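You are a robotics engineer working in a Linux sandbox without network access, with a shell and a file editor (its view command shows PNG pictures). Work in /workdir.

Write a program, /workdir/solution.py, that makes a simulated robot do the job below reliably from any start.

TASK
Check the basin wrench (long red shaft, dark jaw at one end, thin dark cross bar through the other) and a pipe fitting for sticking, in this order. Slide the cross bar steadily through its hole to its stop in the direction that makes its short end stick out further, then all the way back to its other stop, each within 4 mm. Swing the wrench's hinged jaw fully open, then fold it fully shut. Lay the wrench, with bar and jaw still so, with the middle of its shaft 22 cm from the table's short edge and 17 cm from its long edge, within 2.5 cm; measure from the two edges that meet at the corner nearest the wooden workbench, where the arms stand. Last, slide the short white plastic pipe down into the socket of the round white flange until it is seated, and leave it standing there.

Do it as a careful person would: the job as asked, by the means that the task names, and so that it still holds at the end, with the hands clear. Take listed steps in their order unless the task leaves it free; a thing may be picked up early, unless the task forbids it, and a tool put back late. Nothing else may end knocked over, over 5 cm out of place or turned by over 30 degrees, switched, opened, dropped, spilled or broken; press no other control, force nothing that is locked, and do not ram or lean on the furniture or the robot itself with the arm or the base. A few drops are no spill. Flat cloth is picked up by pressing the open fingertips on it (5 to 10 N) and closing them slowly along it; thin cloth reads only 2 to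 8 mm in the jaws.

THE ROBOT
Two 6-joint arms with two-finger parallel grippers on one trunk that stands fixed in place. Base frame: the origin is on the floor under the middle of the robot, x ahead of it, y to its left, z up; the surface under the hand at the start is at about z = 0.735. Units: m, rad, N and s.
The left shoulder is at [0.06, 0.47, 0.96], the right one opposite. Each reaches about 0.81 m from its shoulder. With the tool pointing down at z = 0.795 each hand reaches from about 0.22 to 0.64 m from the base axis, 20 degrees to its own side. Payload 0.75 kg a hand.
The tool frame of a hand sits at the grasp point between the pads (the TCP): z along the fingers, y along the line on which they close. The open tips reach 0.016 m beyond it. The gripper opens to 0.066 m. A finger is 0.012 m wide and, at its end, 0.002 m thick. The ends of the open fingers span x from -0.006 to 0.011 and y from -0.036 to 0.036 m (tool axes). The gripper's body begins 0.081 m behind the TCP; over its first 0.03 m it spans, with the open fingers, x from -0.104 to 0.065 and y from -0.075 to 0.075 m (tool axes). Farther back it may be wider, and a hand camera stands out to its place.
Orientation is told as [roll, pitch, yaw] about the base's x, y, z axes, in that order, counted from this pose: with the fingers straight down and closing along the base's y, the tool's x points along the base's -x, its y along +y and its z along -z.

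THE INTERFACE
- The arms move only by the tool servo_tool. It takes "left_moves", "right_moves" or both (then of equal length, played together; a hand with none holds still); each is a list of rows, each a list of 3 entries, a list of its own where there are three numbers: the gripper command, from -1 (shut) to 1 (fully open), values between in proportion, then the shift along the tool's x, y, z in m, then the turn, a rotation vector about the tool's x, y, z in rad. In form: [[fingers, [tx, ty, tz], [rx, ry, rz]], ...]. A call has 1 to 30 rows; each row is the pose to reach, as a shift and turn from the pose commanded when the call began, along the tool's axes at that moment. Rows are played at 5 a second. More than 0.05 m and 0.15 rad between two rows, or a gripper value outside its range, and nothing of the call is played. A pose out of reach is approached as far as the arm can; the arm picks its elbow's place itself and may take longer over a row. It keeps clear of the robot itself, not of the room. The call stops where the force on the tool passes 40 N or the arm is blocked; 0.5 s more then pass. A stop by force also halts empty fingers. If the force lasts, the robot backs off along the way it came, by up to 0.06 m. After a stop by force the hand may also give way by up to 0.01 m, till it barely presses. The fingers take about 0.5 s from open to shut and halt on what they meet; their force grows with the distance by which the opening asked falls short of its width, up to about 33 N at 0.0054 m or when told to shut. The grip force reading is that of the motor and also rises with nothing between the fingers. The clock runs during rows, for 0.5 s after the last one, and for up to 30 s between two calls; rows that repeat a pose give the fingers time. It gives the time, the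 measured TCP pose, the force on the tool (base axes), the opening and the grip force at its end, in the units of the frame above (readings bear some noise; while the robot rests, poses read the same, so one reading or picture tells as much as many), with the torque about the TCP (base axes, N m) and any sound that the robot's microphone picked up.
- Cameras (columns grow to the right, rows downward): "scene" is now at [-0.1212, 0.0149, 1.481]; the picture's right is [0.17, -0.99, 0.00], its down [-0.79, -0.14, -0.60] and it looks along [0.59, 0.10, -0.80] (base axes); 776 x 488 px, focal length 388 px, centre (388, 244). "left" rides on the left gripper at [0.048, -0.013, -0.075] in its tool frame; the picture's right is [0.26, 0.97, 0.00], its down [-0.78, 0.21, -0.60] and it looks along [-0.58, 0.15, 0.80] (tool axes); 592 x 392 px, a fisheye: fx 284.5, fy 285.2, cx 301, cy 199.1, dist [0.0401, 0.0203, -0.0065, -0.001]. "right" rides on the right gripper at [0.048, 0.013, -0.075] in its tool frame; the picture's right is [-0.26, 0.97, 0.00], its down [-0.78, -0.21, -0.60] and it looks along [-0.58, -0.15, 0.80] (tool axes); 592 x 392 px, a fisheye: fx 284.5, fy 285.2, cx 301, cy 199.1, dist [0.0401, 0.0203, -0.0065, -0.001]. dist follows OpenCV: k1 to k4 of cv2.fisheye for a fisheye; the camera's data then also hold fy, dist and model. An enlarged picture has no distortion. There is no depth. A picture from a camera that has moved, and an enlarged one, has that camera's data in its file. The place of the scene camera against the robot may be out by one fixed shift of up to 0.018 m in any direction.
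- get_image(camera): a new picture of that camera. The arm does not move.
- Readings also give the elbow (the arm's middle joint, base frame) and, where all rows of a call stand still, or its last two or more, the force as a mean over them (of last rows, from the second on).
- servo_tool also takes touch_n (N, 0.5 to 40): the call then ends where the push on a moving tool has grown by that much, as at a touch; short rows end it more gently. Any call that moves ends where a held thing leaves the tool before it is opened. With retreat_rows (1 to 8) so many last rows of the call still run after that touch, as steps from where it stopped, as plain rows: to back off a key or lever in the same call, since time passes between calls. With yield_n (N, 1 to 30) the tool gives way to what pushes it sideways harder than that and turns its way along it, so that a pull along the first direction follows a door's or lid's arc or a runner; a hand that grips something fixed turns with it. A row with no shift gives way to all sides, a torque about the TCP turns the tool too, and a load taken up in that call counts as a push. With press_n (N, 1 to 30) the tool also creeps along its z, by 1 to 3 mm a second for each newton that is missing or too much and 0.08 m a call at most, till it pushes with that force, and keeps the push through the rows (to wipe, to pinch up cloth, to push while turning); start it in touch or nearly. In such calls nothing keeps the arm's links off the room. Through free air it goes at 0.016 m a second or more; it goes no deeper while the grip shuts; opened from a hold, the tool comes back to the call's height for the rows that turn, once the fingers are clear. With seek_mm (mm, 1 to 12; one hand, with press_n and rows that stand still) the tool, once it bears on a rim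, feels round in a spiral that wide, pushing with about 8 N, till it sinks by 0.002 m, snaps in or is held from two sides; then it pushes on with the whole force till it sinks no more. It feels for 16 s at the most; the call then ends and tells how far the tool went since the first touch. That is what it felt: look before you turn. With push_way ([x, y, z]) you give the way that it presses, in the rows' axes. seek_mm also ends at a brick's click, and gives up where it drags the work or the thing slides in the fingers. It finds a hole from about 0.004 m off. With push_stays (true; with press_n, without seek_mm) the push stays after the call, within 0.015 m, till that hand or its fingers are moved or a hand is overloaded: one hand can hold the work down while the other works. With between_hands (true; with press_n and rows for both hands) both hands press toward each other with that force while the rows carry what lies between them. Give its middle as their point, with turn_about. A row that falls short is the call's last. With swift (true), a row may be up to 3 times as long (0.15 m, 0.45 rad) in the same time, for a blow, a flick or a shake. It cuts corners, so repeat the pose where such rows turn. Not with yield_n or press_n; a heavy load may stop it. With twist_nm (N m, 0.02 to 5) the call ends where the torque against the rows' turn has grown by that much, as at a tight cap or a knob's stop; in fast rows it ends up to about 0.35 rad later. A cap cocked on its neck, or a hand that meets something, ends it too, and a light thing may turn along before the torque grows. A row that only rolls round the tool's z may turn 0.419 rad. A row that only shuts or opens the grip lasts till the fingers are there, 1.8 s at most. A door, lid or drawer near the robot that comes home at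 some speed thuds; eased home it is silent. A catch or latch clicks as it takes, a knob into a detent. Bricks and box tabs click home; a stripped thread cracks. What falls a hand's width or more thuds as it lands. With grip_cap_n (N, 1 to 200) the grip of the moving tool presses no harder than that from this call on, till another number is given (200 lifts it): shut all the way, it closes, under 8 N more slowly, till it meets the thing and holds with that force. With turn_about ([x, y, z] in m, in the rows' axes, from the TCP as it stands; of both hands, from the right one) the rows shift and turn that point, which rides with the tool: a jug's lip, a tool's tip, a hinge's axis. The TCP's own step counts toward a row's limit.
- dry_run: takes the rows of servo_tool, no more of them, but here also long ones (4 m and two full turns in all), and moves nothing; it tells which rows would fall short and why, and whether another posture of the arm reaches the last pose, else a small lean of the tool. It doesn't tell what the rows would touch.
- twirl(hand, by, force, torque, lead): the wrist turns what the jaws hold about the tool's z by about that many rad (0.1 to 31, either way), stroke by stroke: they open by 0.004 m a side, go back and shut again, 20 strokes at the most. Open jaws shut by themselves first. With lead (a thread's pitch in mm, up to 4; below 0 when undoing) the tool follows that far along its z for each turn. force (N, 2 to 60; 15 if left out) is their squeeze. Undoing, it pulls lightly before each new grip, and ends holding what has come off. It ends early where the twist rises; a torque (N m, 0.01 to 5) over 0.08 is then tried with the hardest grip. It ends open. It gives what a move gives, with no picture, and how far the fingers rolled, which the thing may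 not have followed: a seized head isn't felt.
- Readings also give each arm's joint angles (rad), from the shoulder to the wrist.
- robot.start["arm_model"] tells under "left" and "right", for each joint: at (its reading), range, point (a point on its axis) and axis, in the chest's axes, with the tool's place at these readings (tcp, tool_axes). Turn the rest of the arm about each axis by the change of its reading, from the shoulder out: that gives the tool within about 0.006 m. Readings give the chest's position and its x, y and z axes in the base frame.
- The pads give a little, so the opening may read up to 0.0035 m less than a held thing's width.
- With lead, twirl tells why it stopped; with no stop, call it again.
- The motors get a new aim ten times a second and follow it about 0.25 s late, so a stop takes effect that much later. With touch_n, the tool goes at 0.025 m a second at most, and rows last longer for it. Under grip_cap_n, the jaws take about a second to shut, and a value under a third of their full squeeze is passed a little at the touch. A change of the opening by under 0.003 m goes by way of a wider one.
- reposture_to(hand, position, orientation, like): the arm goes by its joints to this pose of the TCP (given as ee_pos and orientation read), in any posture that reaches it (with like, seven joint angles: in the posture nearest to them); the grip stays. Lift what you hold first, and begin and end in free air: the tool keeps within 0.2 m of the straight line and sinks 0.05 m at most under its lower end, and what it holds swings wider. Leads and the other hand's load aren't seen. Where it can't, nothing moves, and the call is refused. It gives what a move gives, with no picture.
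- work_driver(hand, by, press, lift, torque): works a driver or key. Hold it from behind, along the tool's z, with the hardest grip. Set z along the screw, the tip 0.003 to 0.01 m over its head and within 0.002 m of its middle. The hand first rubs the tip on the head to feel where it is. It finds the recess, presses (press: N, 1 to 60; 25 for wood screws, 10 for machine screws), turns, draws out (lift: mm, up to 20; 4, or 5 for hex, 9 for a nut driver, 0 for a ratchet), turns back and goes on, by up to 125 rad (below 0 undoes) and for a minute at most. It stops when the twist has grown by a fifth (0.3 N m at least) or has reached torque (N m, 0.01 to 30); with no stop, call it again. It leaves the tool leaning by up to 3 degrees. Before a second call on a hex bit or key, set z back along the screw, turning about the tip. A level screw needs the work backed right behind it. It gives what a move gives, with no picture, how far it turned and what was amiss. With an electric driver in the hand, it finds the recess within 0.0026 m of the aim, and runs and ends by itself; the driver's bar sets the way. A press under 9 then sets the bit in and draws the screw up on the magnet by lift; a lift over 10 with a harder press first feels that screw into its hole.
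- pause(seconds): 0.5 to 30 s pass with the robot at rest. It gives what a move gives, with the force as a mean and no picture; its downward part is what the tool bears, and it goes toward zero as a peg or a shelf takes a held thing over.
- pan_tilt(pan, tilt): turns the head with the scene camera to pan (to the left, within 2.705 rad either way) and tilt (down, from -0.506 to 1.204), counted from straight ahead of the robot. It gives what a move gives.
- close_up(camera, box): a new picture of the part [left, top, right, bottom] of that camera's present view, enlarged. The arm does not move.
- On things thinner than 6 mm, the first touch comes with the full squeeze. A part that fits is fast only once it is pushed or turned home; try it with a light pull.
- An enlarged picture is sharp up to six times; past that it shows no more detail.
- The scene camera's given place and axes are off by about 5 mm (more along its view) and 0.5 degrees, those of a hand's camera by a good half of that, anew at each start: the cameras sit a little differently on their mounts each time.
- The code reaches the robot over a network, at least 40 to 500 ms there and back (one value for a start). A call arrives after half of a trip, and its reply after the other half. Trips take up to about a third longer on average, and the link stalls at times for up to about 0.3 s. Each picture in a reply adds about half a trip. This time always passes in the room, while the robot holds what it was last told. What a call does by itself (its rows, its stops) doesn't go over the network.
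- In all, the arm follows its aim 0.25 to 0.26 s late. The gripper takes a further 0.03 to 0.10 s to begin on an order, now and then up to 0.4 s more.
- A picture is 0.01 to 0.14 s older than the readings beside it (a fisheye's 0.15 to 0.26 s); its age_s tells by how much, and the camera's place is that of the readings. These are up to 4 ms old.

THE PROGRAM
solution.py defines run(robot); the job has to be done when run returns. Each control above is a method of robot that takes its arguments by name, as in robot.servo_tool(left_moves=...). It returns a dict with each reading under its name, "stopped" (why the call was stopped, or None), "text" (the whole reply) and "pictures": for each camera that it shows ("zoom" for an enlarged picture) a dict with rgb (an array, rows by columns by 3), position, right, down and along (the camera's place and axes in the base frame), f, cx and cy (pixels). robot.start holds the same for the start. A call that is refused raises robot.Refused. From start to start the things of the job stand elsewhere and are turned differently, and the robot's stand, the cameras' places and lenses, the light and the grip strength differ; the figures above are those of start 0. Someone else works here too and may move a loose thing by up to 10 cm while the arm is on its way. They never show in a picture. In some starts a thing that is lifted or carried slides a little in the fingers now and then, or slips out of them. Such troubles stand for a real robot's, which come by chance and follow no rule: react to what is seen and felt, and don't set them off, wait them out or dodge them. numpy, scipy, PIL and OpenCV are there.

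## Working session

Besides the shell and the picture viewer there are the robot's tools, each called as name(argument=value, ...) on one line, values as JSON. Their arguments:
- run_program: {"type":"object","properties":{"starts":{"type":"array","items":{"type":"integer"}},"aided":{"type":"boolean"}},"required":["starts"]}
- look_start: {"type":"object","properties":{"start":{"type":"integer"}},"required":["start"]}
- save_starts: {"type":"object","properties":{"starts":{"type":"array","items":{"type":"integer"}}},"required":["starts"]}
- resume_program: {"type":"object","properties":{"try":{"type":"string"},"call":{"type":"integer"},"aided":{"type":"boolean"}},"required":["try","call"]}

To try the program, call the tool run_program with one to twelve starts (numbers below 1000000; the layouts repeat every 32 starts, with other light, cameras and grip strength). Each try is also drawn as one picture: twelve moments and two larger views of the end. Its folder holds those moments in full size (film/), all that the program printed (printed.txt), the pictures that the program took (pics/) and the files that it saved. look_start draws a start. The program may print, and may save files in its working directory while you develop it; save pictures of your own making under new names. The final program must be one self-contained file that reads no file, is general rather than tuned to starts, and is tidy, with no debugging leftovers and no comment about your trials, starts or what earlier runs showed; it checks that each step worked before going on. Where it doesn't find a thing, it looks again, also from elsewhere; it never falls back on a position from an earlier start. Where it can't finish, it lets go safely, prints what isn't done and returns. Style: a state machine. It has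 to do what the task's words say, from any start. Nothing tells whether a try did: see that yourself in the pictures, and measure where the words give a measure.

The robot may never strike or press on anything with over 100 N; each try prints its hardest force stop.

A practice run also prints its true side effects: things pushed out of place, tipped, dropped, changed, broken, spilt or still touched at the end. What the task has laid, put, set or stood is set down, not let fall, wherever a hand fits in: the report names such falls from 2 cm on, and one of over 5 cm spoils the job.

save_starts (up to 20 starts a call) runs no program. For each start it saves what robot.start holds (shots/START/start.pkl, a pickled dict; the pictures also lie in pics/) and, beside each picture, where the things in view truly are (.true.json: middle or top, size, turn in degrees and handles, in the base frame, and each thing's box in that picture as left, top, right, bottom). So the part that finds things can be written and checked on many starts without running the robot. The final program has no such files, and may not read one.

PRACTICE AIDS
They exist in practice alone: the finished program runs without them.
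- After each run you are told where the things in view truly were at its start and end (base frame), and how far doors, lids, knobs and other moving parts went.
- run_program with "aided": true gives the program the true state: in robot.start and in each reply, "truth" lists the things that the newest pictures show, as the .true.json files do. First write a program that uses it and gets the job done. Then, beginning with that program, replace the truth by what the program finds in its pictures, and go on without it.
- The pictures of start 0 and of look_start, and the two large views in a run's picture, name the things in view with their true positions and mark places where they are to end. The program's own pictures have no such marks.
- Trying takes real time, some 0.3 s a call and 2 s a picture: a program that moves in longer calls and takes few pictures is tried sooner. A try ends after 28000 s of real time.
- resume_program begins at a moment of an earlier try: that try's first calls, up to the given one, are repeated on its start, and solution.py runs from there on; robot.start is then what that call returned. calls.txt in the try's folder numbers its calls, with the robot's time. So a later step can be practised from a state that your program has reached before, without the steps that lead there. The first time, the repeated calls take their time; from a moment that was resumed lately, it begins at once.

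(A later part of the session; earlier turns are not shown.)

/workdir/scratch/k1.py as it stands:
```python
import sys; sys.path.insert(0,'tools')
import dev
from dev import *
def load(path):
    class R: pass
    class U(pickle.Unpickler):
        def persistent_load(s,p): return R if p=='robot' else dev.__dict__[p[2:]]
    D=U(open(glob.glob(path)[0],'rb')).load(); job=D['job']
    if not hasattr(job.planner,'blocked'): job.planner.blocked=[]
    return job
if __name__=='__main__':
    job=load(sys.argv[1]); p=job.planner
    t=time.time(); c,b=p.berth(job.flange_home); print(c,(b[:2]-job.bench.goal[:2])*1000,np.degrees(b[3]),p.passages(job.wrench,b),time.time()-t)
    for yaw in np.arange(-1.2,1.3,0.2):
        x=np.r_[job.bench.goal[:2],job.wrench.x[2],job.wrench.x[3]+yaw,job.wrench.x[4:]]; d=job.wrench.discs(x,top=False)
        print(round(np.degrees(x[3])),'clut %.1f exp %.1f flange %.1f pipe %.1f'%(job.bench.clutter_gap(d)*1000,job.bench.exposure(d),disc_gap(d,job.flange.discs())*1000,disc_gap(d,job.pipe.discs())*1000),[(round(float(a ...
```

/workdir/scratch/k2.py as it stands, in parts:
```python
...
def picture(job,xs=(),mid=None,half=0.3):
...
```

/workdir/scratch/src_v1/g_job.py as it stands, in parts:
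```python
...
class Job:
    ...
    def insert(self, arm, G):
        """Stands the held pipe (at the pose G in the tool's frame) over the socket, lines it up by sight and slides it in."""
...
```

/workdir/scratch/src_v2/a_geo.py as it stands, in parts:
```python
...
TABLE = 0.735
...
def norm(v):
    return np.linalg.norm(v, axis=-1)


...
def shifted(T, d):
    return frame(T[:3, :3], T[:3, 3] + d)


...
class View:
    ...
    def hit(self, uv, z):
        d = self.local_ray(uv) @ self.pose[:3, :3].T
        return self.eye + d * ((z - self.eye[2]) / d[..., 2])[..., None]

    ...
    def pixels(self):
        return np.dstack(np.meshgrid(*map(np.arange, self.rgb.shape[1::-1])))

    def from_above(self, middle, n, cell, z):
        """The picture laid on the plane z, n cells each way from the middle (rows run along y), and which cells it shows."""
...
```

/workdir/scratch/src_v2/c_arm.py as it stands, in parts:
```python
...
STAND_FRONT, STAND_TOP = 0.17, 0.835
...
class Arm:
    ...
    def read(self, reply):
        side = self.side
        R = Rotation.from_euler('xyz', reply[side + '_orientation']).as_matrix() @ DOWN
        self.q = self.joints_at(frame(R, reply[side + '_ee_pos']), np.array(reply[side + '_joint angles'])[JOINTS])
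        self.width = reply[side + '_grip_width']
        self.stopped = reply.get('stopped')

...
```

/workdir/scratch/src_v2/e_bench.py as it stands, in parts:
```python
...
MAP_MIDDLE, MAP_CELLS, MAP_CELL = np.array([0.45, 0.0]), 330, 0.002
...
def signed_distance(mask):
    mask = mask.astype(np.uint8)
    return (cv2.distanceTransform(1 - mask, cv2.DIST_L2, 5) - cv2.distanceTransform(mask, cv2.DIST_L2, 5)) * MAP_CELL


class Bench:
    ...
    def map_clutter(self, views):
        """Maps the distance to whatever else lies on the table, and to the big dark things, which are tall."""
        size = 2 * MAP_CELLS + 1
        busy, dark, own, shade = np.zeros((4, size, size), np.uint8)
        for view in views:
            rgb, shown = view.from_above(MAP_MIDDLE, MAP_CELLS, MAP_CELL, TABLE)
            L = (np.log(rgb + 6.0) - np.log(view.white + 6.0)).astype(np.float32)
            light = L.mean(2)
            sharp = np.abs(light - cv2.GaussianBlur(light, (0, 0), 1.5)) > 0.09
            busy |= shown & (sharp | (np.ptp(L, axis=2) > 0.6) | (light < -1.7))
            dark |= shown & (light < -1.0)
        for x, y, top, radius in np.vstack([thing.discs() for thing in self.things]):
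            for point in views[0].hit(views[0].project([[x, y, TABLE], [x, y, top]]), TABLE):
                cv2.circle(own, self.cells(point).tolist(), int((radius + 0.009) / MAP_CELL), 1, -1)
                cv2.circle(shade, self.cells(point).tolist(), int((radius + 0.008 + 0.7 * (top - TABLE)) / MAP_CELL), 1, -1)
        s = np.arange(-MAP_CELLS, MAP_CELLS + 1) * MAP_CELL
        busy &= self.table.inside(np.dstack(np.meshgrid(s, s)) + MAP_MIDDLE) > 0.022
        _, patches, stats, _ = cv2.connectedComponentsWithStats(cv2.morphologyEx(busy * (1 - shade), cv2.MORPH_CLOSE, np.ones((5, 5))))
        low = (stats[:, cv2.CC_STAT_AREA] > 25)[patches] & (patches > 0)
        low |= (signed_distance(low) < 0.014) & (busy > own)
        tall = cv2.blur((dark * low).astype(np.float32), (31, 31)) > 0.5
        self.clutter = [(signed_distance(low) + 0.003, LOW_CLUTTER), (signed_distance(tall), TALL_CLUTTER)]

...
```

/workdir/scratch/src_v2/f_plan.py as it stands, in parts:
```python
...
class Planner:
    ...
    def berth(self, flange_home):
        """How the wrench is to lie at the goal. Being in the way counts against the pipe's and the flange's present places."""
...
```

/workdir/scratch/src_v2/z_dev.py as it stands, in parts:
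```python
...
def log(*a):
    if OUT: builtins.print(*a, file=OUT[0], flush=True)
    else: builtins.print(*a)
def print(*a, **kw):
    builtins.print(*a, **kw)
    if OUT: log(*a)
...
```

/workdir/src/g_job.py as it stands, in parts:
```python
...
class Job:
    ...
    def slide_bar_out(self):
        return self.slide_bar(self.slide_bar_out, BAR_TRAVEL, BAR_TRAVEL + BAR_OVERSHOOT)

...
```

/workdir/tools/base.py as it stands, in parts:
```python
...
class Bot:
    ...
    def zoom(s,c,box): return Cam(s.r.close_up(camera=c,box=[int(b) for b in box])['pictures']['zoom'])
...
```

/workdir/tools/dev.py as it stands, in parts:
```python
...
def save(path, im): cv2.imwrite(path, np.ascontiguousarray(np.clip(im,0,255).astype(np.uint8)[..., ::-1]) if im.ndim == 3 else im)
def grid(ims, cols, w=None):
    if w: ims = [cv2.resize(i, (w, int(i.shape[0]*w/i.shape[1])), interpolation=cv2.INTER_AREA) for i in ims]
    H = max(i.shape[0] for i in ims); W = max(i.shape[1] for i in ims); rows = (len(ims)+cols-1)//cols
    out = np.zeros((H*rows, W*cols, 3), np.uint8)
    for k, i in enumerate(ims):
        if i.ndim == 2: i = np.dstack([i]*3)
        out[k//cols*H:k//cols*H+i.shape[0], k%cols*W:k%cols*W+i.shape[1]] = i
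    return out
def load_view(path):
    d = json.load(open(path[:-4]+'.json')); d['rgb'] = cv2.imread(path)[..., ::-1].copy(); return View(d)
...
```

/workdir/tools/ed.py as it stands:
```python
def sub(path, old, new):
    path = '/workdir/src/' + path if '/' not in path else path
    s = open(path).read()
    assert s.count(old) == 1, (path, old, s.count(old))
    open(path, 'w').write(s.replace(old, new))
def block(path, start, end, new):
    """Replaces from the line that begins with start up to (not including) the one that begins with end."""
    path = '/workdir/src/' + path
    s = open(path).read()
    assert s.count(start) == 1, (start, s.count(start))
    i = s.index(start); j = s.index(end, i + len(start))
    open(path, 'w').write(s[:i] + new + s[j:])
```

View /workdir/scratch/o.png

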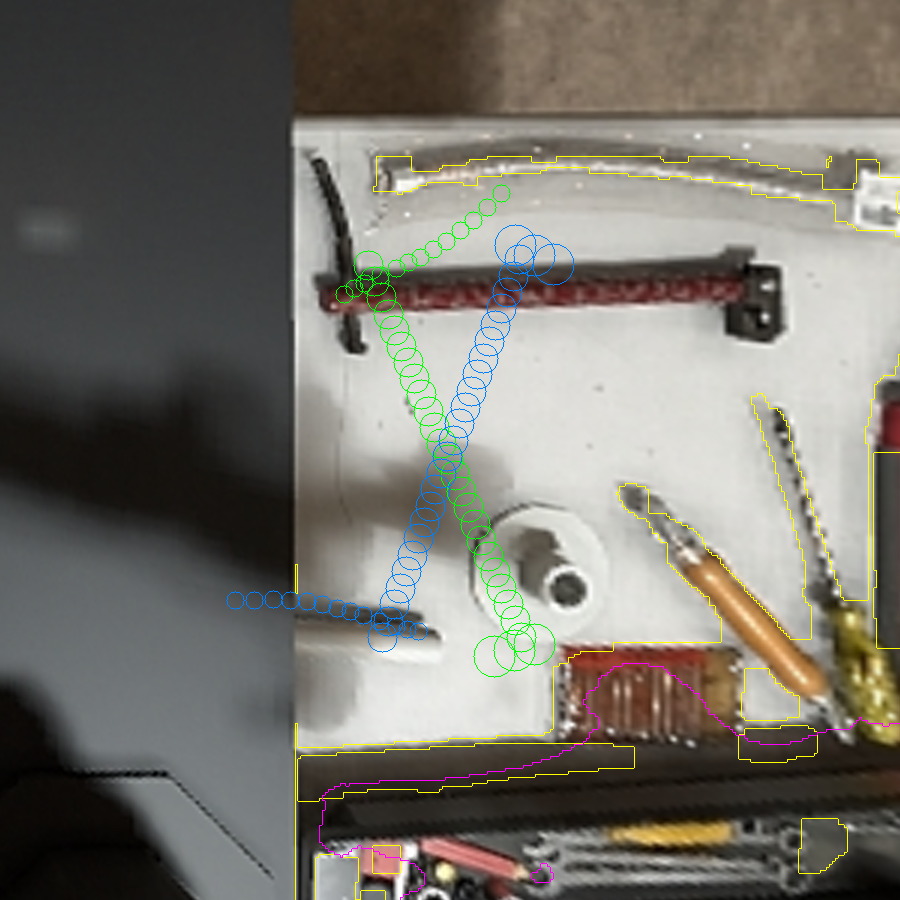

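```bash
cd /workdir; cat > scratch/m9.py <<'E'
import sys; sys.path.insert(0,'tools'); sys.path.insert(0,'scratch')
import dev
from dev import *
from k1 import load
def tiles_of(run,job,n):
    out=[]
    P=sorted(glob.glob(f'runs/{run}/pics/*zoom.png'))
    P=[p for p in P if int(os.path.basename(p)[:3])>0]
    return P
if __name__=='__main__':
    print(os.listdir('runs/032_start37/pics')[:60]); print(open('runs/032_start37/calls.txt').read()[:2500])
E
python3 scratch/m9.py
```

```text
['176_zoom.json', '050_zoom.json', '007_zoom.json', '103_zoom.png', '024_zoom.json', '012_zoom.json', '150_zoom.png', '083_zoom.png', '103_zoom.json', '148_zoom.png', '022_zoom.json', '156_zoom.json', '107_zoom.json', '000_scene.png', '044_zoom.png', '152_zoom.png', '017_zoom.json', '005_zoom.png', '148_zoom.json', '000_left.json', '156_zoom.png', '065_zoom.json', '000_left.png', '192_zoom.json', '145_zoom.png', '022_zoom.png', '040_zoom.json', '043_zoom.json', '193_zoom.png', '050_zoom.png', '000_scene.json', '181_zoom.png', '012_zoom.png', '045_zoom.png', '179_zoom.json', '181_zoom.json', '154_zoom.json', '007_zoom.png', '179_zoom.png', '065_zoom.png', '039_zoom.json', '040_zoom.png', '010_zoom.json', '096_zoom.png', '014_zoom.json', '107_zoom.png', '029_zoom.png', '160_zoom.png', '034_zoom.json', '164_zoom.json', '009_zoom.png', '192_zoom.png', '069_zoom.json', '027_zoom.json', '037_zoom.png', '044_zoom.json', '159_zoom.json', '000_right.png', '083_zoom.json', '014_zoom.png']
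1 5.1 s servo_tool
2 8.1 s servo_tool
3 9.3 s pan_tilt
4 9.3 s close_up
5 9.9 s close_up
6 10.1 s close_up
7 10.3 s close_up
8 20.1 s close_up
9 32.8 s close_up
10 33.8 s close_up
11 38.1 s servo_tool
12 38.2 s close_up
13 41.9 s servo_tool
14 42.0 s close_up
15 44.2 s servo_tool
16 44.2 s close_up
17 46.9 s servo_tool
18 47.0 s close_up
19 52.4 s servo_tool
20 52.5 s close_up
21 55.8 s servo_tool
22 55.8 s close_up
23 58.3 s servo_tool
24 58.3 s close_up
25 62.2 s servo_tool
26 62.3 s close_up
27 67.8 s servo_tool
28 78.3 s close_up
29 79.6 s close_up
30 85.1 s close_up
31 85.3 s close_up
32 85.4 s close_up
33 85.6 s close_up
34 86.7 s close_up
35 92.0 s close_up
36 99.3 s servo_tool
37 99.4 s close_up
38 101.7 s servo_tool
39 102.9 s servo_tool
40 104.1 s servo_tool
41 105.3 s servo_tool
42 106.5 s servo_tool
43 108.1 s servo_tool
44 112.1 s servo_tool
45 113.1 s servo_tool
46 114.7 s servo_tool
47 116.5 s servo_tool
48 118.0 s servo_tool
49 118.1 s close_up
50 125.9 s servo_tool
51 128.1 s servo_tool
52 128.2 s close_up
53 130.5 s servo_tool
54 131.7 s servo_tool
55 133.1 s servo_tool
56 134.5 s servo_tool
57 135.8 s servo_tool
58 137.4 s servo_tool
59 142.1 s servo_tool
60 143.0 s servo_tool
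61 144.6 s servo_tool
62 146.4 s servo_tool
63 148.0 s servo_tool
64 148.1 s close_up
65 152.1 s servo_tool
66 152.2 s close_up
67 154.6 s servo_tool
68 155.7 s servo_tool
69 156.9 s servo_tool
70 158.3 s servo_tool
71 159.7 s servo_tool
72 161.3 s servo_tool
73 166.7 s servo_tool
74 166.8 s close_up
75 167.4 s close_up
76 174.0 s servo_tool
77 175.0 s servo_tool
78 176.5 s servo_tool
79 178.3 s servo_tool
80 179.9 s servo_tool
81 180.0 s close_up
82 188.4 s servo_tool
83 190.6 s servo_tool
84 190.6 s close_up
85 192.5 s servo_tool
86 193.6 s servo_tool
87 195.0 s servo_tool
88 196.4 s servo_tool
89 197.6 s servo_tool
90 199.2 s servo_tool
91 200.8 s servo_tool
92 201.8 s servo_tool
93 203.3 s servo_tool
94 204.7 s servo_tool
95 206.3 s servo_tool
96 207.3 s servo_tool
97 208.9 s servo_tool
98 210.7 s servo_tool
99 212.3 s servo_tool
100 212.3 s close_up
101 216.9 s servo_tool
102 217.0 s close_up
103 219.4 s servo_tool
104 220.6 s servo_tool
105 221.8 s servo_tool
106 223.0 s servo_tool
107 224.2 s servo_tool
108 226.0 s servo_tool
109 227.6 s servo_tool
110 229.4 s servo_tool
111 235.2 s servo_tool
112 238.2 s servo_tool
113 240.0 s servo_tool
114 241.0 s servo_tool
115 242.6 s servo_tool
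116 244.4 s servo_tool
117 245.9 s servo_tool
118 246.0 s close_up
119 252.
```

```bash
cd /workdir; cat > scratch/m9.py <<'E'
import sys; sys.path.insert(0,'tools'); sys.path.insert(0,'scratch')
import dev
from dev import *
from k1 import load
def survey(run):
    ck=sorted(glob.glob(f'runs/{run}/ck_*survey.pkl'))[0]; n=int(os.path.basename(ck)[3:6])
    job=load(sorted(glob.glob(f'runs/{run}/ck_*slide_bar_out.pkl'))[0])
    T=[]
    for k in (1,2,3):
        v=load_view(f'runs/{run}/pics/{n+k-1:03d}_zoom.png') if False else None
    P=[p for p in sorted(glob.glob(f'runs/{run}/pics/*zoom.png')) if int(os.path.basename(p)[:3])>=n][:3]
    for p in P:
        v=load_view(p); v.pose=shifted(v.told,Z*job.bench.lift); v.blind=v.hit(v.pixels(),STAND_TOP)[...,0]<STAND_FRONT+0.005; T.append(v)
    return job,T
if __name__=='__main__':
    ims=[]
    for run in sys.argv[1:]:
        job,T=survey(run)
        rgb,shown=T[0].from_above(MAP_MIDDLE,MAP_CELLS,MAP_CELL,TABLE)
        L=(np.log(rgb+6.0)-np.log(T[0].white+6.0)).astype(np.float32); light=L.mean(2)
        sl=np.s_[200:510,170:480]
        ims+=[rgb[sl][::-1],np.clip((light+0.35)/0.4*255,0,255)[sl][::-1].astype(np.uint8),np.clip((L[...,0]-L[...,2]+0.05)/0.2*255,0,255)[sl][::-1].astype(np.uint8)]
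    save('scratch/o.png',grid(ims,3,500))
E
python3 scratch/m9.py 032_start37 032_start10 032_start8
```

```text
(no output)
```

View /workdir/scratch/o.png

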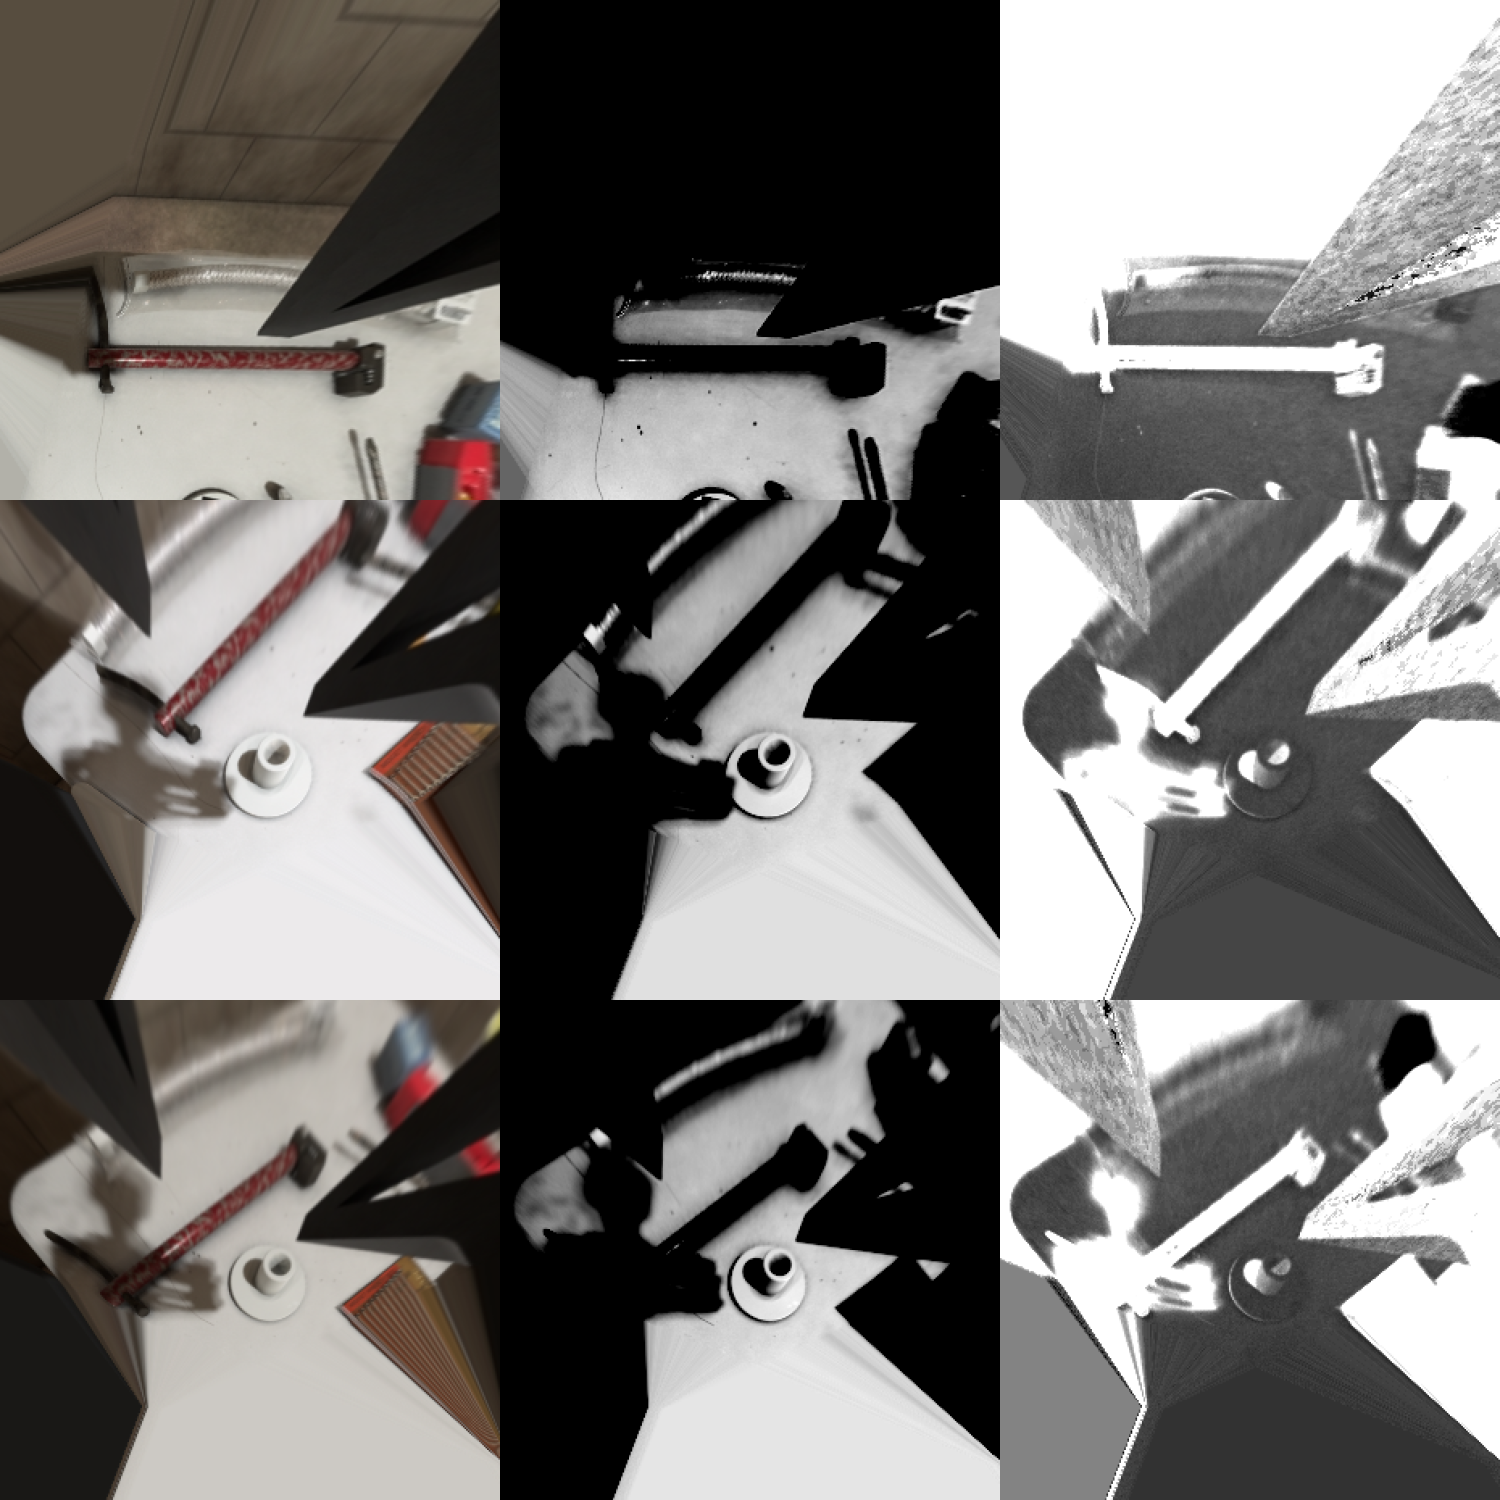

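```bash
cd /workdir; python3 - <<'E'
import sys; sys.path.insert(0,'tools')
from ed import sub
sub('scratch/m9.py',"""    for k in (1,2,3):
        v=load_view(f'runs/{run}/pics/{n+k-1:03d}_zoom.png') if False else None
    P=[p for p in sorted(glob.glob(f'runs/{run}/pics/*zoom.png')) if int(os.path.basename(p)[:3])>=n][:3]
""","""    A=sorted(glob.glob(f'runs/{run}/pics/*zoom.png')); J=[json.load(open(p[:-4]+'.json')) for p in A]
    k=[i for i,j in enumerate(J) if abs(j['f']-J[1]['f'])<0.08*j['f'] and j['position'][2]>1.3 and norm(np.array(j['along'])-J[1]['along'])<0.02 and i>8][0]
    P=A[k:k+3]
""")
E
python3 scratch/m9.py 032_start37 032_start10 032_start8
```

```text
(no output)
```

View /workdir/scratch/o.png

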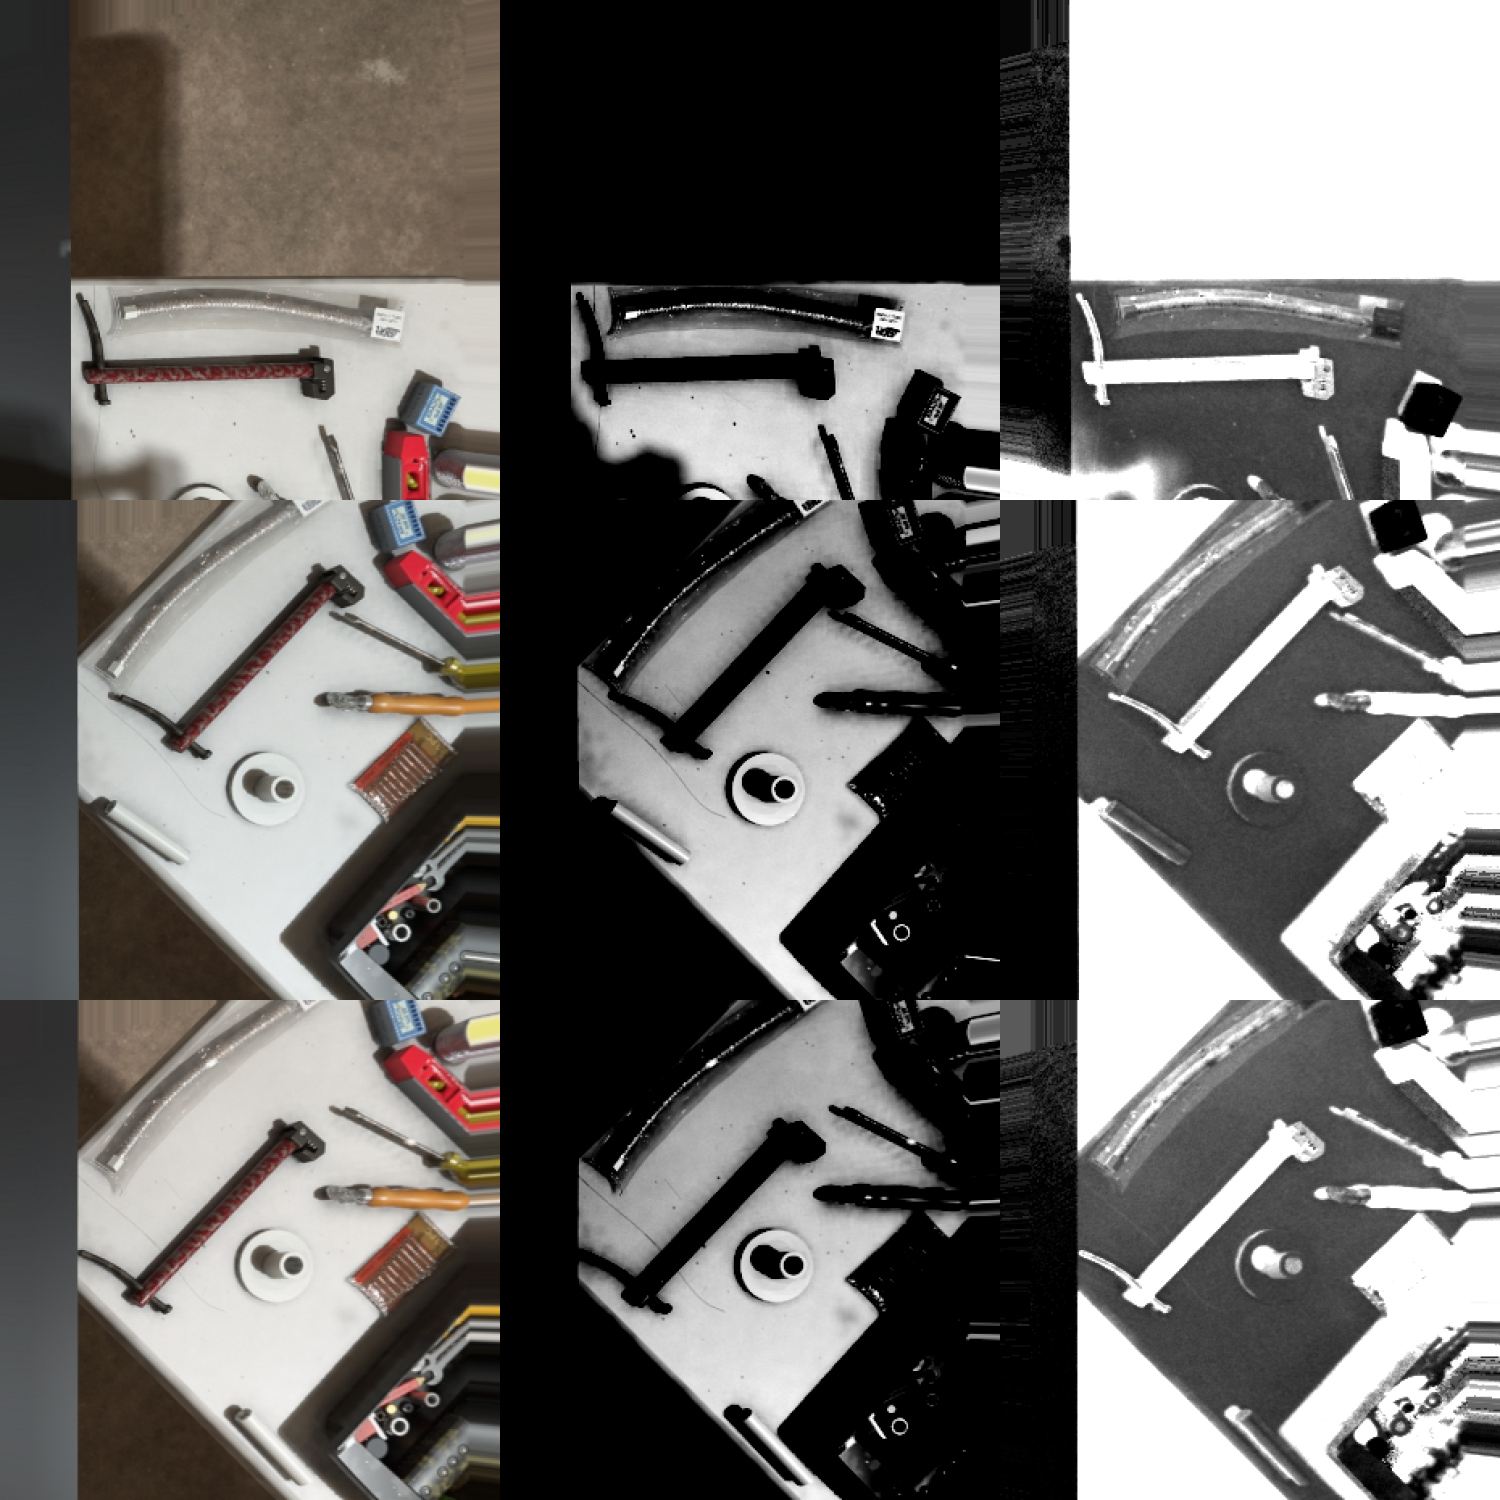

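```bash
cd /workdir; cp -r src scratch/src_v3; python3 - <<'E'
import sys; sys.path.insert(0,'tools')
from ed import sub
sub('e_bench.py','''        """Maps the distance to whatever else lies on the table, and to the big dark things, which are tall."""
        size = 2 * MAP_CELLS + 1
        busy, dark, own, shade = np.zeros((4, size, size), np.uint8)
''','''        """Maps the distance to whatever else lies on the table, and to the big dark things, which are tall.
        A clear wrapping shows only as a slight dimming round its contents."""
        size = 2 * MAP_CELLS + 1
        busy, dim, dark, own, shade = np.zeros((5, size, size), np.uint8)
''')
sub('e_bench.py','''            dark |= shown & (light < -1.0)
''','''            dim |= shown & (np.abs(light - cv2.dilate(cv2.blur(light, (5, 5)), np.ones((41, 41))) + 0.32) < 0.17)
            dark |= shown & (light < -1.0)
''')
sub('e_bench.py','''        tall = cv2.blur(''','''        low |= (signed_distance(low) < 0.026) & (cv2.morphologyEx(dim, cv2.MORPH_OPEN, np.ones((4, 4))) > shade)
        tall = cv2.blur(''')
E
cat > scratch/m10.py <<'E'
import sys; sys.path.insert(0,'tools'); sys.path.insert(0,'scratch')
from m9 import *
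from k2 import picture
ims=[]
for run in sys.argv[1:]:
    job,T=survey(run); job.bench.map_clutter(T); job.bench.whole=T[0] if abs(job.bench.goal[1])<0.15 else T[1] if job.bench.goal[1]<0 else T[2]
    c,b=job.planner.berth(job.flange_home); print(run,round(c,2),((b-np.r_[job.bench.goal,0,0,0])[:2]*1000).round(),np.degrees(b[3]).round())
    ims.append(picture(job,[(job.wrench,b)],half=0.26))
save('scratch/o.png',grid(ims,3,600))
E
python3 scratch/m10.py 032_start37 032_start10 032_start8 032_start4 031_start28 032_start24 032_start16 032_start31 030_start1
```

```text
032_start37 2.33 [ 4. -4.] 70.0
032_start10 2.33 [0. 0.] 104.0
032_start8 2.22 [-8.  4.] 58.0
032_start4 0.5 [-4.  4.] 58.0
031_start28 1.64 [-8. -4.] 70.0
032_start24 1.9 [0. 0.] 92.0
032_start16 1.72 [-4.  0.] 58.0
032_start31 0.68 [0. 0.] 58.0
030_start1 2.55 [-8. -4.] 12.0
```

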